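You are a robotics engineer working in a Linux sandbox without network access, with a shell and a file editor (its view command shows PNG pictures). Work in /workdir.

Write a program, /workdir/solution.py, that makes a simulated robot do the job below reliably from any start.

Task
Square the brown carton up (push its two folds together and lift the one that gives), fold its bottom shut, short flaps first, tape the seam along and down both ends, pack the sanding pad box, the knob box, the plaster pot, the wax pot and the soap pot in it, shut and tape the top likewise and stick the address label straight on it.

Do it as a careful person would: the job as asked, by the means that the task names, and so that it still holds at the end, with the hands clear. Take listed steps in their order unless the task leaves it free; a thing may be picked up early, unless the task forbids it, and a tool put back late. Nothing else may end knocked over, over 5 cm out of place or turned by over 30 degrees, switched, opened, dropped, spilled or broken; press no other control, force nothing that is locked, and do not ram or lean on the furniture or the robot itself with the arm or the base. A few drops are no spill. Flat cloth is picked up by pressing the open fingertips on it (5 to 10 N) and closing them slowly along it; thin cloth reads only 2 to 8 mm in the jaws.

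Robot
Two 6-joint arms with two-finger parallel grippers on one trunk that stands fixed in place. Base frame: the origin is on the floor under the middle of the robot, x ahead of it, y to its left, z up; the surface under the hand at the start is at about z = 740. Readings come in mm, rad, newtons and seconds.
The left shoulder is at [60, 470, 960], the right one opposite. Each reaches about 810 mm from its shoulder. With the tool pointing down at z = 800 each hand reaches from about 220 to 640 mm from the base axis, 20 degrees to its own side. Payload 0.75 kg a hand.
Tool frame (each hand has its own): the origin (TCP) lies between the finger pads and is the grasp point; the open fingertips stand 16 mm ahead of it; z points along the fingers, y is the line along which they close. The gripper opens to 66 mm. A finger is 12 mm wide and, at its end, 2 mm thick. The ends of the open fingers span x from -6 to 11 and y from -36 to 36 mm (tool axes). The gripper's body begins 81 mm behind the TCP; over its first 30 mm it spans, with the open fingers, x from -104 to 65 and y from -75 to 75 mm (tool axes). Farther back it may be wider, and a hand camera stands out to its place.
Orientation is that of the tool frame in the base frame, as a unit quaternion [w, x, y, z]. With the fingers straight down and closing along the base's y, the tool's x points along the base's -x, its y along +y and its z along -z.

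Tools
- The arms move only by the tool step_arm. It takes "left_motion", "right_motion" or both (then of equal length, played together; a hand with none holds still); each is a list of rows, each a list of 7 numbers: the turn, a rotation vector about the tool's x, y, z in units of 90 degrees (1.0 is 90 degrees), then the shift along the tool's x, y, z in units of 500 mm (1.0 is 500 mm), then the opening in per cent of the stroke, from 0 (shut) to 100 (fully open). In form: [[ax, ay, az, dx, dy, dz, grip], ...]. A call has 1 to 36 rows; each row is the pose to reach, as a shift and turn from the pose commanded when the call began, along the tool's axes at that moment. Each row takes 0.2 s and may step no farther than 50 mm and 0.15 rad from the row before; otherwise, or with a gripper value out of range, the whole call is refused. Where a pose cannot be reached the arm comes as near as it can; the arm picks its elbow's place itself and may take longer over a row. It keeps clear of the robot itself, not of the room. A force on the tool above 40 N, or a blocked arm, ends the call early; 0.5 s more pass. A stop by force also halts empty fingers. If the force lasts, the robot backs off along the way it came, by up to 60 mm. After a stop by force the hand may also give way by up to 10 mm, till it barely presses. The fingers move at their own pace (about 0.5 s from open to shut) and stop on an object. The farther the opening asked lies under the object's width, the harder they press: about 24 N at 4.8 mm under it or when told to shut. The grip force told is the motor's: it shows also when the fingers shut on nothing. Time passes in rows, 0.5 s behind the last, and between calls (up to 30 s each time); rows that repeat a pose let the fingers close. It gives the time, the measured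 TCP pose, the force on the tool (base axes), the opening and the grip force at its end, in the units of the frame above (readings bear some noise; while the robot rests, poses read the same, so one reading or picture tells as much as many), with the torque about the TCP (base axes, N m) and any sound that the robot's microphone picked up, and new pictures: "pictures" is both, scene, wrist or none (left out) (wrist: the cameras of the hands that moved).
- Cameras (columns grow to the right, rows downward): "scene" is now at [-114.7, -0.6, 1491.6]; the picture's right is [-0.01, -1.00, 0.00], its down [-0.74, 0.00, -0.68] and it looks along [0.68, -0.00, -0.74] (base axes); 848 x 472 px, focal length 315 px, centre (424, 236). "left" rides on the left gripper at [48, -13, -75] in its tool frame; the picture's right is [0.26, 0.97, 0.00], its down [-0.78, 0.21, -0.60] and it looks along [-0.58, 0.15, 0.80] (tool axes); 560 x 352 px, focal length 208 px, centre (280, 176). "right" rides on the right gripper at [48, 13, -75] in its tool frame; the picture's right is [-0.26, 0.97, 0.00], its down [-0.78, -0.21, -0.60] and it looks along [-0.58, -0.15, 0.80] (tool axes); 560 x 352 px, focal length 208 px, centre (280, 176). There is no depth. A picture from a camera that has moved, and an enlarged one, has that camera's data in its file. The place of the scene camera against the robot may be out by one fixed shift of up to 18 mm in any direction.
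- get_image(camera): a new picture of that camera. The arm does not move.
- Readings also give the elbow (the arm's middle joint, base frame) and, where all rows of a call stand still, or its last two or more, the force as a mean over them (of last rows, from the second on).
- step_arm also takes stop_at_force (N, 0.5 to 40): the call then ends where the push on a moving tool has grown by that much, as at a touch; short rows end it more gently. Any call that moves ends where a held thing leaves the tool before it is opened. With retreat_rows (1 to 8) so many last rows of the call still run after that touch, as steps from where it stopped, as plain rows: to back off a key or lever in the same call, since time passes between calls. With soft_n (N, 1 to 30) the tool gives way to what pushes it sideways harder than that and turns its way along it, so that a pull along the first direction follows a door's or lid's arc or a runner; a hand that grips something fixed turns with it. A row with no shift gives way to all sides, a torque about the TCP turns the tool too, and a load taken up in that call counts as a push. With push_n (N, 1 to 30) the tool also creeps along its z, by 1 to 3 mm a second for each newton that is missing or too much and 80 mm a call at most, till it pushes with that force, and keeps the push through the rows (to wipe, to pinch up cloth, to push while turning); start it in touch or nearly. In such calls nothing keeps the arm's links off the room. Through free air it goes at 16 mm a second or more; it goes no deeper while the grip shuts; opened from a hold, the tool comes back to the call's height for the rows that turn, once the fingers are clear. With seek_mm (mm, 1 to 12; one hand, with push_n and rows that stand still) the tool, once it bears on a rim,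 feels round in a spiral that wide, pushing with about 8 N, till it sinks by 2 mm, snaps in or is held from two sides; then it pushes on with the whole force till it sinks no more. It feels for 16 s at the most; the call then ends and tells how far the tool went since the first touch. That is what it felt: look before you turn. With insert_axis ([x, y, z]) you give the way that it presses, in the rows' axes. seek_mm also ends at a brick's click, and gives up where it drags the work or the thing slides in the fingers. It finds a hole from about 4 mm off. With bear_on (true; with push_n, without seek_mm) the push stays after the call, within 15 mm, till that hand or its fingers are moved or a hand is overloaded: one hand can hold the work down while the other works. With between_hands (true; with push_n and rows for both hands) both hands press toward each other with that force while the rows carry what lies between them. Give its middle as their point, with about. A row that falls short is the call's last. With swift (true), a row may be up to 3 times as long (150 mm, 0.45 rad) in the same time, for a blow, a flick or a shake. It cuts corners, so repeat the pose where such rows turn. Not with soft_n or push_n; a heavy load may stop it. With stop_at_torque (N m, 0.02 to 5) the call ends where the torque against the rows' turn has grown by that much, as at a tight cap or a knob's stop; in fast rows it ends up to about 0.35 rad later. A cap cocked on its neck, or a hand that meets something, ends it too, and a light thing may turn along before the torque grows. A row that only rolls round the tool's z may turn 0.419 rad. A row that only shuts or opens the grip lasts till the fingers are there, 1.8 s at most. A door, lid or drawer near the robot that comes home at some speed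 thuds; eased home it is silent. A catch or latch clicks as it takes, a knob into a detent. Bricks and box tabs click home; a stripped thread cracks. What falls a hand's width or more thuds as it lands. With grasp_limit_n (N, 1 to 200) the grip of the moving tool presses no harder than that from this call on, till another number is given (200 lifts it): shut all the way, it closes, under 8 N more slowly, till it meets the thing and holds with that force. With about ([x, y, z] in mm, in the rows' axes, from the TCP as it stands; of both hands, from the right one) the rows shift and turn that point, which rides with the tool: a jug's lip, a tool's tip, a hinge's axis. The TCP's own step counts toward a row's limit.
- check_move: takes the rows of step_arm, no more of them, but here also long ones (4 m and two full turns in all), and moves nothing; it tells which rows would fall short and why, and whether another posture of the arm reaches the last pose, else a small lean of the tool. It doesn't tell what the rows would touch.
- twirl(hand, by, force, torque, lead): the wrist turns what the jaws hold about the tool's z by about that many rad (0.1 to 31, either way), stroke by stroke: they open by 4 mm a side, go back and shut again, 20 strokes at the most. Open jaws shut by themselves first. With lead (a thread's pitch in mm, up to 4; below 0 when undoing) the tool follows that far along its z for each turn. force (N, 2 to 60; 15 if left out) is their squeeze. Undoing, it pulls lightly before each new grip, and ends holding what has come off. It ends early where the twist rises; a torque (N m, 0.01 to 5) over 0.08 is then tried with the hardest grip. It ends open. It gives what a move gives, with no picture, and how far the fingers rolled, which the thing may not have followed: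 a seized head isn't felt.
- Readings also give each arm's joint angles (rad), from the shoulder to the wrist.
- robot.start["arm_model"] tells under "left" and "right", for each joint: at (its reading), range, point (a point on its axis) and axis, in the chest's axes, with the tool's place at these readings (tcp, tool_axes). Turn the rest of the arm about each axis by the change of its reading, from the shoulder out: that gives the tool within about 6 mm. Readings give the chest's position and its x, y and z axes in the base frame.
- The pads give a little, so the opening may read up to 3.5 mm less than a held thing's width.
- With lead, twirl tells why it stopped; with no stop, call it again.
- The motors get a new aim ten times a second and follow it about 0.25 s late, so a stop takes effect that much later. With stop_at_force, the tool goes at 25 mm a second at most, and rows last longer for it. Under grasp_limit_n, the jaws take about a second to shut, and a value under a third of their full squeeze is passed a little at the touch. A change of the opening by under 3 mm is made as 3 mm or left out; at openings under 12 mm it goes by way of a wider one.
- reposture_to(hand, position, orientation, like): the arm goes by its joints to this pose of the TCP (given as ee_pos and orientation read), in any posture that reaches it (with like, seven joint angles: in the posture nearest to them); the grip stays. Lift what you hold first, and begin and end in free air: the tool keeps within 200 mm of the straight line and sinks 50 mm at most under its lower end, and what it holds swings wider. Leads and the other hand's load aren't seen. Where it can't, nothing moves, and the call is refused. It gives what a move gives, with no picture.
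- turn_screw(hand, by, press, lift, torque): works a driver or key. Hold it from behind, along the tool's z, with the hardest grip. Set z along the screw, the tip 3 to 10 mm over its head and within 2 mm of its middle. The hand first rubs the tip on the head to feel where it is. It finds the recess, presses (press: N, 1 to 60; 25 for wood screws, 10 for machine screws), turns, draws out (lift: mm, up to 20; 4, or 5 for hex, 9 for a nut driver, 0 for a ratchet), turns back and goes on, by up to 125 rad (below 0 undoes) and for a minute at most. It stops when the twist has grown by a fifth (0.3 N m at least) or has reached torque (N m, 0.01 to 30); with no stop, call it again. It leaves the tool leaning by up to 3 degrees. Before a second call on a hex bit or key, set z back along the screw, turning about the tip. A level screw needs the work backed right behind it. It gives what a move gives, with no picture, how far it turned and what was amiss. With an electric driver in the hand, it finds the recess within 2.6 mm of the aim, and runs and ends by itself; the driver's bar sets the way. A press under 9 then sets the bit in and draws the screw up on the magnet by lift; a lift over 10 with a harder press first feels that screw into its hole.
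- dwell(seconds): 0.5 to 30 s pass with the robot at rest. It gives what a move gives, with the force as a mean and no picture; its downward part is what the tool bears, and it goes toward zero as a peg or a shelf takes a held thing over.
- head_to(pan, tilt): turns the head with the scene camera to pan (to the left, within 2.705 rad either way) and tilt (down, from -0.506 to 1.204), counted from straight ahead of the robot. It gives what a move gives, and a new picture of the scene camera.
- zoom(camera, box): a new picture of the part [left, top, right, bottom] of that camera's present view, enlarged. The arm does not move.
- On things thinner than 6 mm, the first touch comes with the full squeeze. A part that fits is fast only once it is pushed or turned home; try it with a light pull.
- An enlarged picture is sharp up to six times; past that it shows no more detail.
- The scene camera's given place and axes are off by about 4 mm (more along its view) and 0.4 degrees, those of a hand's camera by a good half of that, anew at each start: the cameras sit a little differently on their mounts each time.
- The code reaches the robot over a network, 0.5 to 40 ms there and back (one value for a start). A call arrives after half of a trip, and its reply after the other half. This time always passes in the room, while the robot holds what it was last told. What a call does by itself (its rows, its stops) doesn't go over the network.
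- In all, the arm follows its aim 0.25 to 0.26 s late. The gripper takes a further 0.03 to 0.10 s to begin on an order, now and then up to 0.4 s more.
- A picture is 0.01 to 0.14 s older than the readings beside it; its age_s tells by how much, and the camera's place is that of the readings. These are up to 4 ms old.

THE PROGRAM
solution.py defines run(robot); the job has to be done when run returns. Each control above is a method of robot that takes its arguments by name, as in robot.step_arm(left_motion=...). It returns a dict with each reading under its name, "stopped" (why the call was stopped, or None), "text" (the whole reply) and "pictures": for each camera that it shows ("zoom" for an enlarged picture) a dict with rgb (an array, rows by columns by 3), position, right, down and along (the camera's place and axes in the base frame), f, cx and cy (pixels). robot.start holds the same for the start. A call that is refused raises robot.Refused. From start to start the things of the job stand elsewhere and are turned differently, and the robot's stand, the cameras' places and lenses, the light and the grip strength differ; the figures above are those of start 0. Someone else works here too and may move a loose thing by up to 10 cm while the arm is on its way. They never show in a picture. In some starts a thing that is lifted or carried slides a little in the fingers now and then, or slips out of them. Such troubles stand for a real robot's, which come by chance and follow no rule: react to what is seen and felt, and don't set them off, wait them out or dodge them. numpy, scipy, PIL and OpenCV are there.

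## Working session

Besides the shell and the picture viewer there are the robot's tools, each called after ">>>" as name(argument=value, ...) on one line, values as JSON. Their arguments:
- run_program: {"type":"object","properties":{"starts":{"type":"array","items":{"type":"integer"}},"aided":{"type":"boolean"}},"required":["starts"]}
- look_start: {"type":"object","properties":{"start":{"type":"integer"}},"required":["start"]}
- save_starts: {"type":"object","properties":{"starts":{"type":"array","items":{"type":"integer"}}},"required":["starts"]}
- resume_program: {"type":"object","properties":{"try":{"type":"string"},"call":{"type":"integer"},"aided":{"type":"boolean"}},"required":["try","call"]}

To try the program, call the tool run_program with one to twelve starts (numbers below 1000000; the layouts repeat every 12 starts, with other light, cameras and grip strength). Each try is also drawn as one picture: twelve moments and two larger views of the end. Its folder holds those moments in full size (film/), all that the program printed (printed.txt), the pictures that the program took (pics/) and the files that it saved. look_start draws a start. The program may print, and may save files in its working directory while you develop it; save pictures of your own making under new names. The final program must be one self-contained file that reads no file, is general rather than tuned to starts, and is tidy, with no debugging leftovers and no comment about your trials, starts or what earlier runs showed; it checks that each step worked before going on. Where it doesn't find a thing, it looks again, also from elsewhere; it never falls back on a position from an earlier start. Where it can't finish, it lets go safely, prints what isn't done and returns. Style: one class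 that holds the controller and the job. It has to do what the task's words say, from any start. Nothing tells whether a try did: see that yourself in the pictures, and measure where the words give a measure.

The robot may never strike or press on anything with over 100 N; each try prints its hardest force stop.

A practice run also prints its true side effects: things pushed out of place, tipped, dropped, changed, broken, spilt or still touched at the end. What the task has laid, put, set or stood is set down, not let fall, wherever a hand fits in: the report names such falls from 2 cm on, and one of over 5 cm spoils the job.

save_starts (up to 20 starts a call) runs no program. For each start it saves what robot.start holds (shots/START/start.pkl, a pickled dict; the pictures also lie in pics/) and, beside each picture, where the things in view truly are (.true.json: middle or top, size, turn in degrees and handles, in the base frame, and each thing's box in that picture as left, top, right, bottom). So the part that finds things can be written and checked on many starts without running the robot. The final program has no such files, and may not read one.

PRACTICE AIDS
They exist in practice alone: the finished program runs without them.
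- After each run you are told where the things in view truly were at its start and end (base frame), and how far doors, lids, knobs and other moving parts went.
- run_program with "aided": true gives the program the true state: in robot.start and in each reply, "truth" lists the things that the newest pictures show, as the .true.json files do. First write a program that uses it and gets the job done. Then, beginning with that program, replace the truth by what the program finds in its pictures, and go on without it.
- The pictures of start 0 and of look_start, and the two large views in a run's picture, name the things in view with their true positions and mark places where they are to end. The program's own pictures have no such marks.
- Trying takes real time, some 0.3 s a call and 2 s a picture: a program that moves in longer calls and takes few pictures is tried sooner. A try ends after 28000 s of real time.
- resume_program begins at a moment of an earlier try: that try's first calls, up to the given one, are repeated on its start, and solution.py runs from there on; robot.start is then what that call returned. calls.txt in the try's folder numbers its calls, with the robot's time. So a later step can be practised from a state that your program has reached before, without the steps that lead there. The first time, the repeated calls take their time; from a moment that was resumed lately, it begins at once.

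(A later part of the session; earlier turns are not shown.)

```bash
cd /workdir; cat src/00_head.py src/10_math.py src/20_control.py
```

```text
"""Make up a carton, pack it, tape it shut and label it with a two-armed robot.

Lengths are in mm, forces in N and angles in degrees; only joint angles are in rad.
"""
from collections import namedtuple
from itertools import product
from types import SimpleNamespace

import cv2
import numpy as np
from scipy.optimize import least_squares
from scipy.spatial.transform import Rotation

X, Y, Z = np.eye(3)
HANDS = ('left', 'right')
SIDE = {'left': 1, 'right': -1}
TABLE = 740.0

# The arms.
SHOULDER = np.array([60.0, 470.0, 960.0])
UPPER_ARM = np.array([59.55, 0.0, 300.0])
FOREARM, WRIST_TO_TOOL = 300.0, 199.7
TOOL_IN_WRIST = np.array([[0.0, 0, 1], [0, 1, 0], [-1, 0, 0]])
JOINT_MIN = np.array([-3.054, -1.815, 0.035, -3.054, -1.8326, -3.054])
JOINT_MAX = np.array([3.054, 1.2217, 3.1067, 3.054, 2.199, 3.054])
DEAD_BAND = np.array([4, 10, 5, 3, 2, 6]) / 1000      # rad that a joint trails its command
STIFFNESS = np.array([55, 280, 280, 25, 100, 25.0])   # N m per rad
FINGERTIP = np.array([2.0, 0.0, 16.0])                # in the tool's axes
PARKED = np.radians([-30, -35, 130, 0, 85, 0])
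CALIBRATION_POSES = np.radians([
    [34, 44, 43, -20, 95, -118], [38, -9, 127, -28, 30, -89], [9, 1, 112, 13, 65, -72],
    [55, 5, 105, -30, 73, -33], [30, 25, 76, 35, 98, 31], [21, 17, 107, 64, 38, 64],
    [25, 35, 58, 25, 82, 134]])

# A pose of the tool with the opening (per cent) and the force to exert; None keeps the last value.
Way = namedtuple('Way', 'p R grip push', defaults=(None,) * 4)
# A picture and its camera; the columns of axes are right, down and along.
View = namedtuple('View', 'rgb origin axes f centre')


class Trouble(Exception):
    """A step of the job did not work."""


def vec(*values):
    return np.array(values, float)


def unit(v):
    return np.asarray(v, float) / np.linalg.norm(v)


def turn(axis, degrees):
    return Rotation.from_rotvec(unit(axis) * np.radians(degrees)).as_matrix()


def rotvec(R):
    return Rotation.from_matrix(R).as_rotvec()


def from_rotvec(v):
    return Rotation.from_rotvec(v).as_matrix()


def heading(azimuth, dip=0.0):
    """The direction at this azimuth (from x to the left) and this far below the horizontal."""
    a, d = np.radians([azimuth, dip])
    return vec(np.cos(a) * np.cos(d), np.sin(a) * np.cos(d), -np.sin(d))


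def azimuth_of(v):
    return float(np.degrees(np.arctan2(v[1], v[0])))


def wrap(degrees, period=360.0):
    return (degrees + period / 2) % period - period / 2


def frame(z, x=None, y=None):
    """The axes whose z is given and whose x (or y) lies as near as it can to the given one."""
    z = unit(z)
    x = unit(np.cross(y, z) if x is None else x - z * (z @ x))
    return np.c_[x, np.cross(z, x), z]


def tip_at(p, R, grip=None, push=None, point=FINGERTIP):
    """The way point that brings this point of the tool to p."""
    return Way(np.asarray(p, float) - R @ point, R, grip, push)


def about(i, rad):
    """The rotation about coordinate axis i."""
    c, s, j, k = np.cos(rad), np.sin(rad), (i + 1) % 3, (i + 2) % 3
    R = np.eye(3)
    R[j, j], R[j, k], R[k, j], R[k, k] = c, -s, s, c
    return R


def forward(hand, q):
    """The tool's pose at these joint angles."""
    s = -SIDE[hand]
    upper = about(2, s * q[0]) @ about(1, q[1])
    fore = upper @ about(1, q[2] - np.pi / 2)
    last = fore @ about(0, s * q[3]) @ about(1, q[4]) @ about(0, s * q[5])
    wrist = SHOULDER * vec(1, -s, 1) + upper @ UPPER_ARM + fore[:, 0] * FOREARM
    return wrist + last[:, 0] * WRIST_TO_TOOL, last @ TOOL_IN_WRIST


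def inverse(hand, p, R):
    """The two elbow-up postures that reach a pose, or none; joint limits are not looked at."""
    s = -SIDE[hand]
    wrist = p - R[:, 2] * WRIST_TO_TOOL - SHOULDER * vec(1, -s, 1)
    swivel, out = np.arctan2(wrist[1], wrist[0]), np.hypot(wrist[0], wrist[1])
    upper, span = np.linalg.norm(UPPER_ARM), np.linalg.norm(wrist)
    cosine = (upper ** 2 + span ** 2 - FOREARM ** 2) / (2 * upper * span)
    if abs(cosine) > 1:
        return []
    lean = np.arctan2(out, wrist[2]) - np.arccos(cosine) - np.arctan2(UPPER_ARM[0], UPPER_ARM[2])
    elbow = about(1, lean) @ UPPER_ARM
    pitch = np.arctan2(elbow[2] - wrist[2], out - elbow[0])
    M = (about(2, swivel) @ about(1, pitch)).T @ R @ TOOL_IN_WRIST.T
    return [vec(s * swivel, lean, pitch + np.pi / 2 - lean, s * np.arctan2(b * M[1, 0], -b * M[2, 0]),
                b * np.arccos(np.clip(M[0, 0], -1, 1)), s * np.arctan2(b * M[0, 1], b * M[0, 2]))
            for b in (1, -1)]


def nearest(hand, p, R, q):
    """The posture for a pose that lies nearest to q."""
    postures = [q + wrap(c - q, 2 * np.pi) for c in inverse(hand, p, R)]
    if not postures:
        raise Trouble(f'the {hand} arm cannot reach {np.round(p)}')
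    return min(postures, key=lambda c: np.abs(c - q).sum())


def joint_margin(q):
    return min((q - JOINT_MIN).min(), (JOINT_MAX - q).min())


def jacobian(hand, q):
    """The tool's shift in m for each rad of each joint."""
    p = forward(hand, q)[0]
    return np.stack([forward(hand, q + d)[0] - p for d in np.eye(6) * 1e-5], 1) * 100


def project(view, points):
    d = (np.asarray(points, float) - view.origin) @ view.axes
    return view.centre + view.f * d[..., :2] / np.maximum(d[..., 2:], 1e-3)


def cast(view, pixels, z):
    """Where the rays through these pixels meet the height z."""
    d = (np.asarray(pixels, float) - view.centre) / view.f
    d = np.concatenate([d, np.ones_like(d[..., :1])], -1) @ view.axes.T
    return view.origin + d * ((z - view.origin[2]) / d[..., 2])[..., None]


def sample(image, pixels):
    """The image at a two-dimensional array of pixel places; zero outside it."""
    return cv2.remap(image, pixels.astype(np.float32) - 0.5, None, cv2.INTER_LINEAR)


class Packer:
    """The controller of both arms, the robot's sight and the job."""

    def __init__(self, robot):
        self.robot = robot
        self.reading = robot.start
        self.scene_error = np.zeros(6)
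        self.arms = {}
        for hand in HANDS:
            self.arms[hand] = SimpleNamespace(offset=np.zeros(6), mount=np.zeros(6), bias=np.zeros(6), grip=100.0)
            self.adopt_pose(hand)

    # ---------------------------------------------------------------- arm control

    def call(self, control, **arguments):
        reply = getattr(self.robot, control)(**arguments)
        if 'left_ee_pos' in reply:
            self.reading = reply
        return reply

    def read_pose(self, hand):
        w, x, y, z = self.reading[hand + '_orientation']
        return vec(*self.reading[hand + '_ee_pos']), Rotation.from_quat([x, y, z, w]).as_matrix()

    def read_joints(self, hand):
        return np.delete(vec(*self.reading[hand + '_joint angles']), 2)

    def joints(self, hand):
        """The true joint angles."""
        return self.read_joints(hand) + self.arms[hand].offset

    def pose(self, hand):
        """The true pose of the tool."""
        p, R = self.read_pose(hand)
        (p0, R0), (p1, R1) = forward(hand, self.read_joints(hand)), forward(hand, self.joints(hand))
        return p + p1 - p0, R1 @ R0.T @ R

    def point(self, hand, point=FINGERTIP):
        p, R = self.pose(hand)
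        return p + R @ point

    def width(self, hand):
        return self.reading[hand + '_grip_width']

    def adopt_pose(self, hand):
        """Take the measured pose as the commanded one, as the robot does after a stop."""
        arm = self.arms[hand]
        arm.command = self.read_pose(hand)
        arm.way = Way(*self.pose(hand), arm.grip, np.zeros(3))
        arm.q = nearest(hand, arm.way.p, arm.way.R, self.joints(hand))
        arm.trend = np.zeros(6)

    def command_for(self, hand, way):
        """The command that brings the soft, rubbing joints to a way point with its force."""
        arm = self.arms[hand]
        q = nearest(hand, way.p, way.R, arm.q)
        arm.trend = np.clip(arm.trend + (q - arm.q) / 0.002, -1, 1)
        arm.q, arm.way, arm.grip = q, way, way.grip
        q = q - arm.offset + arm.bias + DEAD_BAND * arm.trend
        if way.push.any():
            q = q + jacobian(hand, arm.q).T @ way.push / STIFFNESS
        arm.command = forward(hand, q)
        return arm.command

    def rows_through(self, paths, step, swing, ramp):
        """Way points for the hands, cut into rows that run together."""
        rows = {hand: [self.arms[hand].way] for hand in paths}
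        for i in range(max(map(len, paths.values()))):
            legs, count = {}, 1
            for hand, path in paths.items():
                old = rows[hand][-1]
                new = Way(*(o if n is None else n for o, n in zip(old, path[min(i, len(path) - 1)])))
                legs[hand] = old, new, rotvec(old.R.T @ new.R)
                need = (np.linalg.norm(new.p - old.p) / step, np.degrees(np.linalg.norm(legs[hand][2])) / swing,
                        np.linalg.norm(new.push - old.push) / 6)
                count = max(count, int(np.ceil(max(need) - 1e-6)))
            for hand, (old, new, spin) in legs.items():
                for f in np.arange(1, count + 1) / count:
                    rows[hand].append(Way(old.p + f * (new.p - old.p), old.R @ from_rotvec(f * spin),
                                          old.grip + f * (new.grip - old.grip) if ramp else new.grip,
                                          old.push + f * (new.push - old.push)))
        return {hand: path[1:] for hand, path in rows.items()}

    def move(self, left=None, right=None, step=30.0, swing=6.5, ramp=False, **options):
        """Move through way points in straight lines; tell whether the move ran to its end."""
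        paths = {hand: [path] if isinstance(path, Way) else path
                 for hand, path in zip(HANDS, (left, right)) if path is not None}
        rows = self.rows_through(paths, step, swing, ramp)
        for first in range(0, len(next(iter(rows.values()))), 36):
            motions = {}
            for hand in rows:
                p0, R0 = self.arms[hand].command
                motion = motions[hand + '_motion'] = []
                for way in rows[hand][first:first + 36]:
                    p, R = self.command_for(hand, way)
                    motion.append(np.r_[rotvec(R0.T @ R) / (np.pi / 2), (p - p0) @ R0 / 500, way.grip].tolist())
            reply = self.call('step_arm', **motions, **options)
            if reply['stopped'] or 'out of reach' in reply['text']:
                for hand in rows:
                    self.adopt_pose(hand)
                return False
        return True

    def shift(self, left=None, right=None, **options):
        ways = {hand: Way(self.arms[hand].way.p + by) for hand, by in zip(HANDS, (left, right)) if by is not None}
        return self.move(**ways, **options)

    def settle(self, *hands, within=1.5, tries=3):
        """Close the loop on the measured joints until the hands stand where they are wanted."""
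        for _ in range(tries):
            ways = {}
            for hand in hands:
                arm, (p, R) = self.arms[hand], self.pose(hand)
                if np.linalg.norm(p - arm.way.p) < within and np.linalg.norm(rotvec(R.T @ arm.way.R)) < 0.02:
                    continue
                error = np.clip(arm.q - nearest(hand, p, R, arm.q), -0.03, 0.03)
                large = np.abs(error) > vec(1.2, 1.2, 1.5, 8, 3, 8) / 1000
                reverses = large & (np.sign(error) * arm.trend < 0.9)
                arm.bias = arm.bias + large * np.where(reverses, 0.6, 0.9) * error
                arm.trend = np.where(reverses, 0.8 * np.sign(error), arm.trend)
                ways[hand] = arm.way
            if not ways:
                return
            self.move(**ways)

    def swing_to(self, left=None, right=None, grip=None):
        """Move the joints straight to these angles."""
        goals = {hand: q for hand, q in zip(HANDS, (left, right)) if q is not None}
        count = 1
        for hand, q in goals.items():
            poses = [forward(hand, c) for c in np.linspace(self.arms[hand].q, q, 21)]
            for (p0, R0), (p1, R1) in zip(poses, poses[1:]):
                need = max(np.linalg.norm(p1 - p0) / 36, np.linalg.norm(rotvec(R0.T @ R1)) / 0.12)
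                count = max(count, int(np.ceil(20 * need)), int(np.abs(q - self.arms[hand].q).max() / 0.15))
        paths = {hand: [Way(*forward(hand, c), grip, np.zeros(3))
                        for c in np.linspace(self.arms[hand].q, q, count + 1)[1:]] for hand, q in goals.items()}
        return self.move(**paths, step=40, swing=7.5)

    def posture_for(self, hand, path):
        """The posture at the start of a path from which the wrist can follow it all; None if there is none."""
        poses = [path[0][:2]]
        for way in path[1:]:
            p, R = poses[-1]
            spin = rotvec(R.T @ way.R)
            count = int(max(np.linalg.norm(way.p - p) / 25, np.linalg.norm(spin) / 0.12)) + 1
            poses += [(p + f * (way.p - p), R @ from_rotvec(f * spin)) for f in np.arange(1, count + 1) / count]
        if not all(inverse(hand, p, R) for p, R in poses):
            return None
        options = []
        for start in inverse(hand, *poses[0]):
            q, margin, jump = start, joint_margin(start), 0.0
            for p, R in poses[1:]:
                q, before = nearest(hand, p, R, q), q
                margin, jump = min(margin, joint_margin(q)), max(jump, np.abs(q - before).max())
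            if margin > 0.1 and jump < 0.6:
                options.append(start)
        return min(options, key=lambda q: np.abs(q - self.arms[hand].q).max(), default=None)

    def enter(self, left=None, right=None, grip=None):
        """Bring the hands to the start of their paths, in postures that suit the whole paths."""
        goals = {hand: self.posture_for(hand, path) for hand, path in zip(HANDS, (left, right)) if path is not None}
        if any(q is None for q in goals.values()):
            raise Trouble('the work lies out of reach')
        return self.swing_to(**goals, grip=grip)

    def park(self, *hands):
        self.swing_to(**{hand: PARKED for hand in hands or HANDS})

    def touch(self, hand, by, force=9.0):
        """Creep on until something is touched; tell whether it was."""
        return not self.shift(**{hand: by}, step=3, stop_at_force=force)

    def wait(self, seconds):
        self.call('dwell', seconds=seconds)
```

```bash
cd /workdir; cat src/30_sight.py src/40_find.py src/50_square.py src/55_fold.py src/90_run.py
```

```text
    # ---------------------------------------------------------------- cameras and calibration

    def picture(self, camera, box=None):
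        """A new picture with the camera's place as the robot reads it."""
        if box is None:
            data = self.call('get_image', camera=camera)['pictures'][camera]
        else:
            data = self.call('zoom', camera=camera, box=[int(b) for b in box])['pictures']['zoom']
        return self.view_of(data)

    @staticmethod
    def view_of(data):
        axes = np.array([data[name] for name in ('right', 'down', 'along')], float).T
        return View(data['rgb'], vec(*data['position']), axes, data['f'], vec(data['cx'], data['cy']))

    @staticmethod
    def true_scene_view(view, error):
        return view._replace(origin=view.origin + error[:3], axes=from_rotvec(error[3:]) @ view.axes)

    @staticmethod
    def true_hand_view(view, hand, q, offset, mount):
        (p0, R0), (p1, R1) = forward(hand, q), forward(hand, q + offset)
        return view._replace(origin=p1 + R1 @ ((view.origin - p0) @ R0 + mount[:3]),
                             axes=R1 @ from_rotvec(mount[3:]) @ R0.T @ view.axes)

    def box_round(self, points):
        """The part of the scene camera's picture that holds these points."""
        height, width = self.overview.rgb.shape[:2]
        pixels = project(self.true_scene_view(self.overview, self.scene_error), points)
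        low, high = pixels.min(0), pixels.max(0)
        size = np.minimum(max(*((high - low) / (width, height)), 1 / 6), 1) * vec(width, height)
        corner = np.clip((low + high - size) / 2, 0, (width, height) - size)
        return np.r_[corner, corner + size]

    def look_at(self, centre, size):
        """An enlarged picture of the space of this size round centre, by the scene camera."""
        corners = centre + np.array(list(product((-0.5, 0.5), repeat=3))) * size
        return self.true_scene_view(self.picture('scene', self.box_round(corners)), self.scene_error)

    def look_from(self, hand):
        view, arm = self.picture(hand), self.arms[hand]
        return self.true_hand_view(view, hand, self.read_joints(hand), arm.offset, arm.mount)

    @staticmethod
    def texture(view, ground):
        """The fine pattern that a view shows at a grid of points, and where it is not hidden by the robot."""
        rgb = sample(view.rgb, project(view, ground))
        seen = cv2.morphologyEx(np.uint8((rgb[..., 0] > 45) & (rgb[..., 0] >= rgb[..., 2])),
                                cv2.MORPH_CLOSE, np.ones((7, 7)))
        grey = np.log(rgb.mean(-1, dtype=np.float32) + 25)
        return cv2.GaussianBlur(grey, (0, 0), 1) - cv2.GaussianBlur(grey, (0, 0), 5), seen

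    def match_patches(self, view, ground, pattern, known, reach):
        """Pairs of a pixel in a hand's view and the point of the map that looks the same."""
        half = 16
        own, seen = self.texture(view, ground)
        usable = cv2.erode(seen, np.ones((2 * half + 5,) * 2)) & known
        edge, pixels, points = half + reach, [], []
        for i, j in np.argwhere(usable[edge:-edge:18, edge:-edge:18]) * 18 + edge:
            likeness = cv2.matchTemplate(pattern[i - edge:i + edge + 1, j - edge:j + edge + 1],
                                         own[i - half:i + half + 1, j - half:j + half + 1], cv2.TM_CCOEFF_NORMED)
            a, b = np.unravel_index(likeness.argmax(), likeness.shape)
            if likeness[a, b] < 0.55 or min(a, b) < 1 or max(a, b) >= 2 * reach:
                continue
            lines = np.array([likeness[a - 1:a + 2, b], likeness[a, b - 1:b + 2]])
            sharpness = 2 * lines[:, 1] - lines[:, 0] - lines[:, 2]
            if sharpness.min() > 0.03:
                pixels.append(project(view, ground[i, j]))
                points.append(ground[i + a - reach, j + b - reach]
                              + np.r_[(lines[:, 2] - lines[:, 0]) / (2 * sharpness), 0])
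        return np.reshape(pixels, (-1, 2)), np.reshape(points, (-1, 3))

    def table_map(self, tiles, error):
        """A map of the table with a point per mm: the points, their pattern, and where that is known."""
        views = [self.true_scene_view(tile, error) for tile in tiles]
        ground = np.stack(np.broadcast_arrays(*np.ogrid[200:760, -620:620], TABLE), -1)
        flat = self.find_flat(views[0])
        if flat is not None:
            u, w, _ = np.moveaxis((ground - flat.p) @ flat.R, -1, 0)
            inside = (np.abs(w) < 135) & (u > -120) & (u < 291)
            ground[inside, 2] += np.interp(u[inside], [-120, 50], [7.5, 13.5])
        pattern, known = np.zeros(ground.shape[:2], np.float32), np.zeros(ground.shape[:2], np.uint8)
        for view in views:
            own, seen = self.texture(view, ground)
            seen = cv2.erode(seen, np.ones((25, 25)))
            pattern, known = np.where(seen, own, pattern), known | seen
        return ground, pattern, known

    def fit_errors(self, tiles, shots):
        """The errors of the scene camera, the joints and the hand cameras that make all views agree."""
        spread = np.r_[[12] * 3, [0.012] * 3, np.tile(np.r_[[0.04] * 6, [2] * 3, [0.004] * 3], 2)]

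        def hand_view(x, hand, q, view):
            offset, mount = (x * spread)[6:].reshape(2, 2, 6)[HANDS.index(hand)]
            return self.true_hand_view(view, hand, q, offset, mount)

        def misfit(x, pairs):
            scene = self.true_scene_view(tiles[0], (x * spread)[:6])
            return np.concatenate([project(hand_view(x, *shot), cast(scene, theirs, z)) - pixels
                                   for shot, pixels, theirs, z in pairs])

        x = np.zeros(len(spread))
        for reach, scales in ((45, np.geomspace(15, 1.5, 10)), (12, np.geomspace(2, 0.5, 6)), (5, [0.3] * 6)):
            ground, pattern, known = self.table_map(tiles, (x * spread)[:6])
            scene, pairs = self.true_scene_view(tiles[0], (x * spread)[:6]), []
            for shot in shots:
                pixels, points = self.match_patches(hand_view(x, *shot), ground, pattern, known, reach)
                pairs.append((shot, pixels, project(scene, points), points[:, 2]))
            for scale in scales:
                errors = misfit(x, pairs)
                weight = np.repeat(1 / np.hypot(scale, np.linalg.norm(errors, axis=1)), 2)
                slopes = np.stack([(misfit(x + d, pairs) - errors).ravel() for d in np.eye(len(x)) * 1e-4], 1) * 1e4
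                slopes *= weight[:, None]
                x = x - np.linalg.solve(slopes.T @ slopes + 4 * np.eye(len(x)),
                                        slopes.T @ (errors.ravel() * weight) + 4 * x)
        agreeing = [(np.linalg.norm(misfit(x, [pair]), axis=1) < 1).sum() for pair in pairs]
        self.dbg = slopes, spread, pairs, x, misfit
        return x * spread, np.reshape(agreeing, (-1, 2))

    def calibrate(self):
        """Measure how the readings are off, by comparing the hands' views of the table with the head's."""
        self.park()
        self.overview = self.view_of(self.call('head_to', pan=0.0, tilt=0.88)['pictures']['scene'])
        for _ in range(3):
            tiles = [self.look_at(vec(x, y, TABLE), size) for x, y, size in (
                (450, 0, (480, 640, 0)), (360, 340, (280, 400, 0)), (360, -340, (280, 400, 0)),
                (360, 0, (280, 400, 0)), (610, 0, (280, 500, 0)))]
            shots = []
            for q in CALIBRATION_POSES:
                self.swing_to(q, q, grip=100.0)
                shots += [(hand, self.read_joints(hand), self.picture(hand)) for hand in HANDS]
            self.park()
            errors, agreeing = self.fit_errors(tiles, shots)
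            if (agreeing > 25).sum(0).min() >= 5:
                self.scene_error = errors[:6]
                for hand, (offset, mount) in zip(HANDS, errors[6:].reshape(2, 2, 6)):
                    arm = self.arms[hand]
                    arm.offset, arm.mount, arm.q = offset, mount, arm.q + offset
                    arm.way = Way(*forward(hand, arm.q), arm.grip, np.zeros(3))
                return
        raise Trouble('the cameras could not be calibrated')

    # ---------------------------------------------------------------- finding things

    @staticmethod
    def edge_field(view, faint=0.03):
        """For each pixel the doubled direction of its edge, of length near one where the edge is clear."""
        image = cv2.GaussianBlur(np.log(view.rgb.astype(np.float32) + 30), (0, 0), 1)
        gx, gy = (cv2.Sobel(image, cv2.CV_32F, *order) / 8 for order in ((1, 0), (0, 1)))
        xx, yy, xy = (gx * gx).mean(-1), (gy * gy).mean(-1), (gx * gy).mean(-1)
        return np.stack([yy - xx, -2 * xy], -1) / (xx + yy + faint ** 2)[..., None]

    @staticmethod
    def edge_scores(view, field, lines):
        """How well each line (guesses by lines by two ends) runs along an edge: about 0 to 1."""
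        ends = project(view, lines)
        start, run = ends[:, :, 0], ends[:, :, 1] - ends[:, :, 0]
        pixels = start[:, :, None] + run[:, :, None] * np.linspace(0.06, 0.94, 10)[:, None]
        values = sample(field, pixels.reshape(len(lines), -1, 2)).reshape(pixels.shape).mean(2)
        doubled = 2 * np.arctan2(run[..., 1], run[..., 0])
        return values[..., 0] * np.cos(doubled) + values[..., 1] * np.sin(doubled)

    def fit_lines(self, view, lines, guess, reach, yaw_reach, faint=0.03):
        """The place and yaw near a guess at which a model's lines run along edges, and their scores."""
        field, size = self.edge_field(view, faint), np.ptp(lines[..., :2].reshape(-1, 2), axis=0).max()
        pixel = np.linalg.norm(guess.p - view.origin) / view.f
        best, spans = vec(*guess.p[:2], azimuth_of(guess.R[:, 0])), vec(reach, reach, yaw_reach)
        for step in (6.0, 2.0, 0.7):
            steps = vec(step, step, np.degrees(2 * step / size))
            grids = [b + np.arange(-(r // s), r // s + 1) * s for b, r, s in zip(best, spans, steps)]
            places = np.array(list(product(grids[0], grids[1], [guess.p[2]])))
            blurred = cv2.GaussianBlur(field, (0, 0), max(0.5 * step / pixel, 0.8))
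            scores = np.array([self.edge_scores(view, blurred, lines @ turn(Z, yaw).T + places[:, None, None]).mean(1)
                               for yaw in grids[2]])
            i, j = np.unravel_index(scores.argmax(), scores.shape)
            best, spans = vec(*places[j, :2], grids[2][i]), 1.7 * steps
        pose = Way(vec(*best[:2], guess.p[2]), turn(Z, best[2]))
        return pose, self.edge_scores(view, blurred, (lines @ pose.R.T + pose.p)[None])[0]

    def find_flat(self, view):
        """The flat carton: the middle of its lowest long wall, with x towards the right fold."""
        lines = []
        for w in (-1, 1):
            short = [(-117.5, 55 * w, 7.5), (-117.5, 131 * w, 7.5), (47.5, 131 * w, 13.5), (47.5, 55 * w, 13.5)]
            long = [(52.5, 55 * w, 13.5), (52.5, 135 * w, 13.5), (287.5, 135 * w, 13.5), (287.5, 55 * w, 13.5)]
            lines += [*zip(short, short[1:]), *zip(long, long[1:])]
        middle = vec(85, 0, 0)
        pose, scores = self.fit_lines(view, np.array(lines) - middle, Way(vec(440, 0, TABLE), turn(Z, -90)), 150, 35)
        return Way(pose.p - pose.R @ middle, pose.R) if scores.mean() > 0.4 else None

    # ---------------------------------------------------------------- squaring up

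    def square_up(self, flat):
        """Push the folds together, lift the right one, and bend the walls over until they stay square."""
        u = flat.R[:, 0]
        fold, azimuth = flat.p + flat.R @ vec(-120, -33, 0), azimuth_of(u)
        table = dict.fromkeys(HANDS, 0.0)

        def poke(hand, along, height, lean=15, grip=100.0, push=0 * Z):
            s = SIDE[hand]
            R = frame(heading(azimuth + 90 - 90 * s, 90 - lean), y=-u)
            return tip_at(fold + along * u + (height + table[hand]) * Z, R, grip, push, vec(2, 0.33 * s * grip, 16))

        def opened(angle, force, lean=43, grip=0.0):
            c, s = np.cos(np.radians(angle)), np.sin(np.radians(angle))
            slid = np.clip(175 - (62 * c / s if 170 * s > 62 else 170 * c), 2, 75)
            return dict(left=poke('left', slid - 2 * s, 4 - min(angle / 3, 5), lean, grip, force * u),
                        right=poke('right', slid + 240 + 170 * c, 3 + 170 * s,
                                   push=-force * unit((240 + 170 * c) * u + 170 * s * Z)))

        paths = {hand: [poke(hand, along, height) for height in (130, 14)] for hand, along in zip(HANDS, (-9, 419))}
        self.enter(**paths)
        self.move(**paths)
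        self.settle(*HANDS)
        for hand in HANDS:
            if not self.touch(hand, -30 * Z):
                raise Trouble('the table was not felt beside the carton')
            table[hand] = self.point(hand, vec(2, 33 * SIDE[hand], 16))[2] - TABLE
        self.move(poke('left', -9, 4), poke('right', 419, 8.5))
        self.settle(*HANDS, within=0.8)
        self.move(poke('left', 0, 3.5), poke('right', 410, 8.5), step=3)
        for force in (4, 10):
            self.move(Way(push=force * u), Way(push=-force * u))
        self.rep(f'squeezed {table}')
        for stage in ((7, 10, 15, 100), (12, 10, 22, 100), (20, 8, 30, 100), (28, 6, 38, 100), (35, 4, 43, 100)):
            self.move(**opened(*stage), step=8)
            self.rep(stage)
        self.move(**opened(35, 4), ramp=True)
        for stage in ((50, 2), (70, 1), (90, 0), (100, 0)):
            self.move(**opened(*stage), step=8)
            self.rep(stage)
        self.state('100')
        self.move(right=Way(push=-4 * Z))
        self.move(Way(self.arms['left'].way.p - 25 * u + 8 * Z), opened(110, 0)['right']._replace(push=-4 * Z), step=6)
        self.shift(left=-30 * u + 120 * Z)
        self.shift(left=-60 * u + 60 * Z)
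        self.move(right=[opened(angle, 0)['right']._replace(push=-4 * Z) for angle in (120, 130, 136)], step=8)
        self.state('136')
        self.wait(25)
        self.move(right=[opened(angle, 0)['right'] for angle in (125, 110, 95, 80)], step=10)
        self.shift(right=90 * u + 80 * Z)

    # ---------------------------------------------------------------- turning the carton over

    @staticmethod
    def rolling(start, end, heights, count=7):
        """Poses of the carton's middle as it is lifted and rolled a quarter turn, near side up."""
        poses, swivel = [], wrap(azimuth_of(end.R[:, 0]) - azimuth_of(start.R[:, 0]))
        for f in np.linspace(0, 1, count):
            roll = f * np.pi / 2
            p = start.p + f * (end.p - start.p)
            p[2] = TABLE + heights[0] * np.cos(roll) + heights[1] * np.sin(roll) + 18 * np.sqrt(4 * f * (1 - f))
            poses.append(Way(p, turn(Z, f * swivel) @ start.R @ turn(X, -90 * f)))
        return poses

    def stand_on_top_flaps(self, sleeve, place):
        """Take the lying sleeve by its short bottom flaps and stand it up, bottom uppermost."""
        def holds(pose, depth, grip):
            return {hand: tip_at(pose.p + pose.R @ vec(-SIDE[hand] * 121.75, depth - 131, 0),
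                                 pose.R @ frame(heading(90, 20), x=-Z), grip) for hand in HANDS}

        poses = self.rolling(sleeve, place, (88.5, 135))
        above = Way(poses[0].p + 110 * Z, poses[0].R)
        stages = [holds(above, -25, 80), holds(poses[0], -20, 80), holds(poses[0], 28, 80)]
        stages += [holds(pose, 28, 0) for pose in poses]
        self.enter(**{hand: [stage[hand] for stage in stages] for hand in HANDS}, grip=80)
        self.move(**stages[1])
        self.settle(*HANDS)
        self.move(**stages[2], step=15)
        self.move(**stages[3])
        self.rep('gripped'); self.state('gripped', 'r0')
        self.move(**{hand: [stage[hand] for stage in stages[4:-1]] for hand in HANDS}, step=20, swing=5)
        self.rep('rolled'); self.state('rolled', 'r1')
        self.move(**stages[-1], step=8, swing=3)
        self.rep('down'); self.state('down')
        self.move(**holds(poses[-1], 28, 60))
        self.move(**holds(poses[-1], -30, 60), step=20)

    # ---------------------------------------------------------------- folding the flaps

    def fold_short_flaps(self, carton, rim):
        """Bend both short flaps well over, so that they stay down."""
        def pushes(angle, lean, radius=42):
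            c, s = np.cos(np.radians(angle)), np.sin(np.radians(angle))
            ways = {}
            for hand in HANDS:
                inward = SIDE[hand] * carton.R[:, 0]
                p = carton.p + (radius * s - 5 * c - 120) * inward + (rim - 4 + radius * c + 5 * s) * Z
                ways[hand] = tip_at(p, frame(heading(azimuth_of(inward), 90 - lean), x=inward), 60, point=vec(4, 0, 16))
            return ways

        stages = [pushes(-20, 40, 130), pushes(-25, 40, 60), pushes(0, 40, 55)]
        stages += [pushes(angle, lean) for angle, lean in ((30, 35), (60, 28), (90, 20), (120, 14), (140, 10), (155, 6))]
        self.enter(**{hand: [stage[hand] for stage in stages] for hand in HANDS})
        self.move(**stages[1])
        self.settle(*HANDS, within=2.5)
        for i, stage in enumerate(stages[2:]):
            self.move(**stage, step=12)
            if i > 1: self.rep(i); self.state(str(i), f'f{i}', size=(330, 480, 330))
        self.save('bent')
        self.move(**{hand: [pushes(*a)[hand] for a in ((120, 14), (80, 20, 55), (25, 20, 130))] for hand in HANDS}, step=15)


def run(robot):
    Packer(robot).work()
```

```bash
cd /workdir; cat dev/mk.sh dev/harness.py dev/dry.py dev/off.py dev/e1.py dev/mont.py
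```

```text
#!/bin/bash
# mk.sh [exp files] -> dev build; no args -> final build
cd /workdir
if [ $# -eq 0 ]; then cat src/[0-9]*.py > solution.py; else cat src/[0-8]*.py dev/harness.py "$@" > solution.py; fi
python -m py_compile solution.py

# ======================= dev harness =======================
import json, pickle, time, os
from PIL import Image
np.set_printoptions(precision=1, suppress=True, linewidth=200)
_log = open('log.txt', 'w', buffering=1)
_print = print; DRY = False
def print(*a): _print(*a, file=_log)
class _P(pickle.Pickler):
    def persistent_id(s, o): return (type(o).__name__, tuple(o)) if isinstance(o, tuple) and hasattr(o, '_fields') else None
class _U(pickle.Unpickler):
    def persistent_load(s, i): return globals()[i[0]](*i[1])
class Dev(Packer):
    def __init__(s, robot, load=None):
        s.n = 0; s.truth = {}; s.t0 = time.time()
        Packer.__init__(s, robot); s.note(robot.start)
        if load: s.__dict__.update(_U(open('/workdir/runs/' + load + '.pkl', 'rb')).load())
    def note(s, o):
        for t in o.get('truth') or []: s.truth[t['name']] = t
    def call(s, control, **k):
        o = Packer.call(s, control, **k); s.n += 1; s.note(o)

        if o.get('stopped'): print(f'   [{s.n}] STOPPED', o['stopped'][:200])
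        elif control == 'step_arm':
            for l in o['text'].split('\n'):
                if l.strip() and not l.startswith(('t:', 'left_', 'right_', 'chest', 'head', 'left joints', 'right joints')): print(f'   [{s.n}] !!', l[:200])
        return o
    def save(s, name):
        with open(name + '.pkl', 'wb') as f: _P(f).dump({k: v for k, v in s.__dict__.items() if k not in ('robot', 'reading', 't0', 'dbg')})
        print('saved', name, 'at call', s.n, 't', s.reading['t'], 'wall', round(time.time() - s.t0))
    def keep(s, view, name):
        Image.fromarray(view.rgb).save(name + '.png'); pickle.dump((tuple(view._replace(rgb=None)), s.truth), open(name + '.view', 'wb')); return view
    def rep(s, tag='', hs=HANDS):
        t = f'[{s.n}] {tag}'
        for h in hs:
            p, R = s.pose(h); w = s.arms[h].way
            t += f' | {h[0]} tip{s.point(h)} e{p - w.p} {np.degrees(np.linalg.norm(rotvec(R @ w.R.T))):.1f}d F{vec(*s.reading[h + "_ft_force"]).round()} w{s.width(h)}'
        print(t.replace('  ', ' ').replace('  ', ' '))
    def state(s, tag='', name=None, centre=(430, 0, 850), size=(330, 480, 250)):
        s.truth = {k: v for k, v in s.truth.items() if 'carton' not in k}
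        v = s.look_at(vec(*centre), size)
        if name: s.keep(v, name)
        t = s.truth; x = tag + ' '; c = t.get('brown carton')
        if c: x += f"carton {c['centre']} yaw {c['yaw']} tilt {c['tilt']} "
        x += ' '.join(''.join(w[0] for w in k.split()[2:4]) + ':' + str(round(v['now'])) for k, v in sorted(t.items()) if 'now' in v)
        print('    ', x); return v
    def tpose(s):
        t = s.truth; l, r = t.get('brown carton left wall'), t.get('brown carton right wall')
        l, r = vec(*l['centre']), vec(*r['centre']); m = (l + r) / 2 + vec(1.5, -2.3, 0); m[2] = TABLE
        print('       pose', m, round(azimuth_of(r - l), 1)); return Way(m, turn(Z, azimuth_of(r - l)))
"""kinematic dry run of solution.py (dev build): python dev/dry.py"""
import os, sys, builtins
os.chdir('/workdir/tmp'); G={'__name__':'sol'}
src=open('/workdir/solution.py').read().replace("def print(*a): _print(*a, file=_log)","")
exec(compile(src,'solution.py','exec'),G); globals().update({k:v for k,v in G.items() if not k.startswith('__')})
def hull(h,q,grip):
    """spheres (centre, radius) of the hand and forearm"""
    p,R=forward(h,q); g=grip*.33; S=[]
    for s in (-1,1):
        for z,r in ((14,3),(0,7),(-20,12),(-45,20)): S.append((vec(2,s*(g+r),z),r))
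        for y in (20,55): S.append((vec(0,s*y,-88),21))
    S+=[(vec(55,-13*SIDE[h],-78),13),(vec(35,-8*SIDE[h],-95),10),(vec(-82,0,-110),32),(vec(-40,0,-125),22),(vec(0,0,-130),28),(vec(0,0,-165),32),(vec(0,0,-200),36)]
    C=[p+R@c for c,r in S]; r=[r for c,r in S]
    W=p-R[:,2]*199.7; E=SHOULDER*vec(1,SIDE[h],1)+about(2,-SIDE[h]*q[0])@about(1,q[1])@UPPER_ARM
    for f in (.15,.3,.45,.6,.8,1): C.append(W+f*(E-W)); r.append(32)
    return np.array(C),np.array(r,float)
class Fake:
    def __init__(s):
        s.q={h:PARKED.copy() for h in HANDS}; s.g={h:100. for h in HANDS}; s.t=0; s.n=0; s.start=s.reply(); s.obst=None; s.b=None
    def reply(s,stopped=None):
        o=dict(t=round(s.t,1),stopped=stopped,text='')
        for h in HANDS:
            p,R=forward(h,s.q[h]); x,y,z,w=Rotation.from_matrix(R).as_quat()
            o.update({h+'_ee_pos':p,h+'_orientation':[w,x,y,z],h+'_joint angles':np.insert(s.q[h],2,0),h+'_grip_width':s.g[h]*.66,h+'_ft_force':[0,0,0],h+'_gripper_force':0})
        return o
    def dwell(s,seconds): s.t+=seconds; return s.reply()
    def step_arm(s,**k):
        s.n+=1; rows={h:k[h+'_motion'] for h in HANDS if h+'_motion' in k}; P0={h:forward(h,s.q[h]) for h in rows}; bad={}
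        def flag(key,v): bad[key]=min(bad.get(key,1e9),v)
        N=len(next(iter(rows.values()))); prev=dict(P0)
        for i in range(N):
            for h in rows:
                r=np.array(rows[h][i]); p,R=P0[h][0]+P0[h][1]@r[3:6]*500,P0[h][1]@from_rotvec(r[:3]*np.pi/2)
                if np.linalg.norm(p-prev[h][0])>50 or np.linalg.norm(rotvec(R.T@prev[h][1]))>.15: flag(h+' ROWSTEP',-np.linalg.norm(p-prev[h][0]))
                prev[h]=p,R; q=nearest(h,p,R,s.q[h])
                if abs(q-s.q[h]).max()>.4: flag(h+' jump',-abs(q-s.q[h]).max())
                s.q[h]=q; s.g[h]=r[6]
                if joint_margin(q)<.12: flag(h+f' limit{fmt(q)}' if 0 else h+' limit',joint_margin(q))
                sp=np.linalg.norm(p-R[:,2]*199.7-SHOULDER*vec(1,SIDE[h],1))
                if sp>594: flag(h+' span',-sp)
                if abs(q[4])<.15: flag(h+' q5',abs(q[4]))
            H={h:hull(h,s.q[h],s.g[h]) for h in HANDS}
            d=(np.linalg.norm(H['left'][0][:,None]-H['right'][0][None],axis=2)-H['left'][1][:,None]-H['right'][1][None]).min()
            if d<15: flag('HANDS',d)
            for h in rows:
                C,r=H[h]; d=(np.linalg.norm(np.maximum(C[:,[0,2]]-(190,833),0),axis=1)-r).min()
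                if d<22: flag(h+' deck',d)
                d=(C[:,2]-r)[C[:,0]>240].min(initial=999)-740
                if d<-1: flag(h+' table',d)
                for name,f in (G.get('OBST') or {}).items():
                    d=(f(C)-r)[[j for j in range(len(r)) if r[j]>10]].min()
                    if d<3: flag(h+' '+name,d)
        s.t+=N*.2+.5
        if bad:
            import traceback; fr=[f for f in traceback.extract_stack() if f.filename=='solution.py' and f.name not in ('call','move','shift','touch','swing_to','enter','park','settle')][-1]
            print(f'  dry[{s.n}] {fr.name}:{fr.lineno}',{k:round(float(v),2) for k,v in bad.items()})
        return s.reply('touch' if 'stop_at_force' in k else None)
def fmt(q): return np.degrees(q).round().astype(int).tolist()
F=Fake(); init=Dev.__init__
def dinit(s,robot,load=None):
    init(s,robot,load)
    if load:
        for h in HANDS: F.q[h]=s.arms[h].q.copy(); F.g[h]=s.arms[h].grip; s.arms[h].offset=np.zeros(6); s.arms[h].bias=np.zeros(6)
        s.reading=F.reply()
        for h in HANDS: s.arms[h].command=s.read_pose(h)
Dev.__init__=dinit; G['DRY']=True; G['DEAD_BAND']=0*DEAD_BAND
for n in ('state','rep','save','keep','look_at','look_from','calibrate','settle'): setattr(Dev,n,lambda *a,**k:None)
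pf=Packer.posture_for
def posture_for(s,h,path):
    q=pf(s,h,path)
    if q is None:
        sys.path.insert(0,'/workdir/dev'); from off import follow
        print('  no posture',h,follow(h,path))
    return q
Packer.posture_for=posture_for
try: G['run'](F); print('dry ok t',round(F.t),'calls',F.n,{h:fmt(F.q[h]) for h in HANDS})
except Trouble as e:
    import traceback; print('dry TROUBLE',e,[(f.name,f.lineno) for f in traceback.extract_tb(e.__traceback__)][1:])
# offline use: from off import *
import glob, os, sys, pickle, json
os.chdir('/workdir')
exec(''.join(open(f).read() for f in sorted(glob.glob('src/[0-8]*.py'))))
from PIL import Image
np.set_printoptions(precision=1, suppress=True, linewidth=200)
P = Packer.__new__(Packer)
def loadview(f):
    v, truth = pickle.load(open(f + '.view', 'rb')); return View(np.array(Image.open(f + '.png').convert('RGB')), *v[1:]), truth
def draw(view, lines, im=None, col=(0, 255, 0)):
    im = view.rgb.copy() if im is None else im
    for a, b in project(view, lines): cv2.line(im, tuple(((a - .5) * 16).astype(int)), tuple(((b - .5) * 16).astype(int)), col, 1, cv2.LINE_AA, 4)
    return im
def fmt(q): return (np.degrees(q)).round().astype(int).tolist()
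def follow(h, path):
    poses=[path[0][:2]]
    for w in path[1:]:
        p,R=poses[-1]; sp=rotvec(R.T@w.R); n=int(max(np.linalg.norm(w.p-p)/25,np.linalg.norm(sp)/.12))+1
        poses+=[(p+f*(w.p-p),R@from_rotvec(f*sp)) for f in np.arange(1,n+1)/n]
    span=max(np.linalg.norm(p-R[:,2]*199.7-SHOULDER*vec(1,SIDE[h],1)) for p,R in poses)
    if not all(inverse(h,*x) for x in poses): return f'UNREACH {span:.0f}'
    out=f'span {span:.0f}'
    for q0 in inverse(h,*poses[0]):
        q=q0; m=joint_margin(q); j=0; s5=9
        for x in poses[1:]:
            q,b=nearest(h,*x,q),q; m=min(m,joint_margin(q)); j=max(j,abs(q-b).max()); s5=min(s5,abs(q[4]))
        if m>0: out+=f' [m{m:.2f} j{j:.2f} s{s5:.2f} {fmt(q0)}->{fmt(q)}]'.replace(', ',',')
    return out
def run(robot):
    b=Dev(robot,'027_start6/bent'); carton=Way(vec(400,-14,TABLE),turn(Z,-89.5)); rim=186
    SZ=(330,480,330)
    def pushes(angle, lean, radius=42):
        c, s = np.cos(np.radians(angle)), np.sin(np.radians(angle)); ways = {}
        for hand in HANDS:
            inward = SIDE[hand] * carton.R[:, 0]
            p = carton.p + (radius * s - 5 * c - 120) * inward + (rim - 4 + radius * c + 5 * s) * Z
            ways[hand] = tip_at(p, frame(heading(azimuth_of(inward), 90 - lean), x=inward), 60, point=vec(4, 0, 16))
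        return ways
    b.move(**{hand: [pushes(*a)[hand] for a in ((120, 14), (80, 20, 55), (25, 20, 130))] for hand in HANDS}, step=15)
    def longp(angle,radius=60,F=0):
        c, s = np.cos(np.radians(angle)), np.sin(np.radians(angle)); ways = {}
        for hand in HANDS:
            inward=-SIDE[hand]*carton.R[:,1]; along=SIDE[hand]*carton.R[:,0]
            p=carton.p+(radius*s-5*c-85)*inward+(rim+radius*c+5*s)*Z
            z=unit(along*1.0+inward*.45-Z*.45)
            ways[hand]=tip_at(p,frame(z,x=-Z),0,F*(c*inward-s*Z))
        return ways
    S=[longp(-15,140),longp(-20,65),longp(0,65)]+[longp(a,60,3) for a in (10,25,45,70,90)]
    b.enter(**{h:[s[h] for s in S] for h in HANDS},grip=0); b.move(**S[1]); b.settle(*HANDS,within=2.5); b.move(**S[2],step=8)
    for i,s in enumerate(S[3:]):
        b.move(**s,step=8); b.rep(i); b.state(str(i),f'f{i}',size=SZ)
    b.move(**{h:[longp(a,r)[h] for a,r in ((70,60),(40,60),(0,65),(-15,140))] for h in HANDS},step=15); b.state('rel','f8',size=SZ)
import sys
from PIL import Image, ImageDraw
# mont.py out cols width files...
out,cols,w=sys.argv[1],int(sys.argv[2]),int(sys.argv[3]); ims=[Image.open(f).convert('RGB') for f in sys.argv[4:]]
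ims=[i.resize((w,int(i.height*w/i.width)),Image.LANCZOS) for i in ims]; h=max(i.height for i in ims)
W=Image.new('RGB',(w*cols,h*((len(ims)+cols-1)//cols)))
for k,i in enumerate(ims):
    ImageDraw.Draw(i).text((3,3),sys.argv[4+k].split('/')[-1],fill=(0,255,255)); W.paste(i,((k%cols)*w,(k//cols)*h))
W.save(out)
```

```bash
cd /workdir; ls runs/027_start6 runs/028_start6; cat runs/028_start6/log.txt; cat runs/027_start6/log.txt | tail -30; python dev/mont.py tmp/m.png 2 848 runs/024_start6/s0.png runs/027_start6/f5.png runs/024_start6/gun.png runs/024_start6/goods.png
```

```text
runs/027_start6:
bent.pkl
calls.txt
f2.png
f2.view
f3.png
f3.view
f4.png
f4.view
f5.png
f5.view
f6.png
f6.view
f9.png
f9.view
film
film.png
log.txt
pics
printed.txt
r0.png
r0.view
r1.png
r1.view
r2.png
r2.view
short.pkl
solution.py
stand.pkl

runs/028_start6:
calls.txt
film
film.png
log.txt
pics
printed.txt
solution.py
right_orientation: [0.579, -0.004, 0.815, 0.016]
right_ft_force: [-2.3, -2.9, 2.6]
right_moment: [-0.08, -0.05, -0.07]
right_grip_width: 53.1
right_gripper_force: 0.1
right_joint angles: [1.489, 0.494, 0.0, 2.18, -1.515, 1.218, 2.665]
right_elbow: [75.9, -276
   [69] !! right hand out of reach, approached as far as the arm can: row 4 (row 4: the arm would meet the robot's body; short by 23.0 mm and 0.0 rad)
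[71] gripped | l tip[336.5 104.5 822.4] e[-1. 0.2 -6. ] 0.6d F[-2. 4. 4.] w2.6 | r tip[ 345.3 -136.3 826.3] e[ 4.8 3.1 -2.2] 1.3d F[-1. -4. 2.] w2.6
     gripped carton [443.0, -10.0, 742.0] yaw -89.0 tilt 0 bb:0 bw:91 fb:0 lb:3 lw:89 rb:1 rt:0 rw:89
[73] rolled | l tip[362.1 109.9 998.6] e[-5.3 -0.6 -7.6] 1.4d F[-6. 8. -3.] w2.2 | r tip[ 372. -134.9 1002.2] e[ 3.9 -2.1 -4. ] 0.5d F[-6. -7. -4.] w2.6
     rolled carton [310.0, -13.0, 878.0] yaw -89.0 tilt 75 bb:0 bw:92 fb:0 lb:1 lw:88 rb:-2 rt:0 rw:88
[75] down | l tip[386.7 110.5 982.1] e[ 1.5 -0.8 4.2] 2.0d F[-6. 7. 7.] w2.2 | r tip[ 389.8 -135. 975.2] e[ 4.7 -3.3 -2.7] 0.4d F[-8. -8. -2.] w2.6
     down carton [304.0, -12.0, 873.0] yaw -90.0 tilt 89 bb:0 bw:89 fb:0 lb:-2 lw:91 rb:1 rt:0 rw:91
     stands carton [313.0, -13.0, 876.0] yaw -89.0 tilt 90 bb:0 bw:90 fb:0 lb:-2 lt:0 lw:90 rb:1 rw:90
saved stand at call 79 t 137.5 wall 47
       pose [401.5 -13.8 740. ] -89.5
[87] 2 | l tip[414. 86.6 949.5] e[12.7 12.5 3.1] 2.0d F[-5. 10. 1.] w39.4 | r tip[ 414.2 -114.4 949.6] e[ 11.7 -12.6 3.3] 1.5d F[ -4. -11. 1.] w39.4
     2 carton [311.0, -14.0, 876.0] yaw -89.0 tilt 90 bb:0 bw:90 fb:0 lb:46 lt:0 lw:90 rb:47 rw:90
[89] 3 | l tip[414.5 76.3 933.2] e[13.1 10.3 6.8] 2.5d F[-5. 12. 5.] w39.4 | r tip[ 414.3 -103.6 933.4] e[ 11.7 -10. 7.1] 1.9d F[ -4. -10. 6.] w39.4
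     3 carton [312.0, -14.0, 876.0] yaw -89.0 tilt 90 bb:0 bw:90 fb:0 lb:77 lt:0 lw:90 rb:77 rw:90
[91] 4 | l tip[411.1 70.4 915.4] e[ 9.8 1.4 10.4] 2.3d F[-4. 6. 3.] w39.0 | r tip[411. -98.8 915.6] e[ 8.4 -2.2 10.6] 1.9d F[-3. -6. 6.] w39.4
     4 carton [309.0, -14.0, 876.0] yaw -89.0 tilt 90 bb:0 bw:90 fb:0 lb:108 lt:0 lw:90 rb:109 rw:90
[93] 5 | l tip[401.4 68.9 901.8] e[ 0.3 -8.1 9. ] 1.9d F[-5. 3. 3.] w39.4 | r tip[402. -96.3 901. ] e[-0.5 8.4 8.3] 1.5d F[-4. -2. 3.] w39.4
     5 carton [309.0, -14.0, 876.0] yaw -89.0 tilt 90 bb:0 bw:90 fb:0 lb:125 lw:90 rb:125 rt:0 rw:90
[95] 6 | l tip[400.2 75.1 893.3] e[ -0.8 -10.3 7.4] 2.2d F[-5. 2. 2.] w39.4 | r tip[ 401.4 -103.6 893.8] e[-1.1 9.5 7.8] 1.7d F[-4. -1. 2.] w39.4
     6 carton [309.0, -14.0, 876.0] yaw -89.0 tilt 90 bb:0 bw:90 lb:140 lt:0 lw:90 rb:139 rt:0 rw:90
saved bent at call 96 t 152.3 wall 81
     folded carton [312.0, -14.0, 876.0] yaw -89.0 tilt 90 bb:0 bw:90 fb:0 lb:72 lw:90 rb:72 rt:0 rw:90
saved short at call 98 t 155.8 wall 89
```

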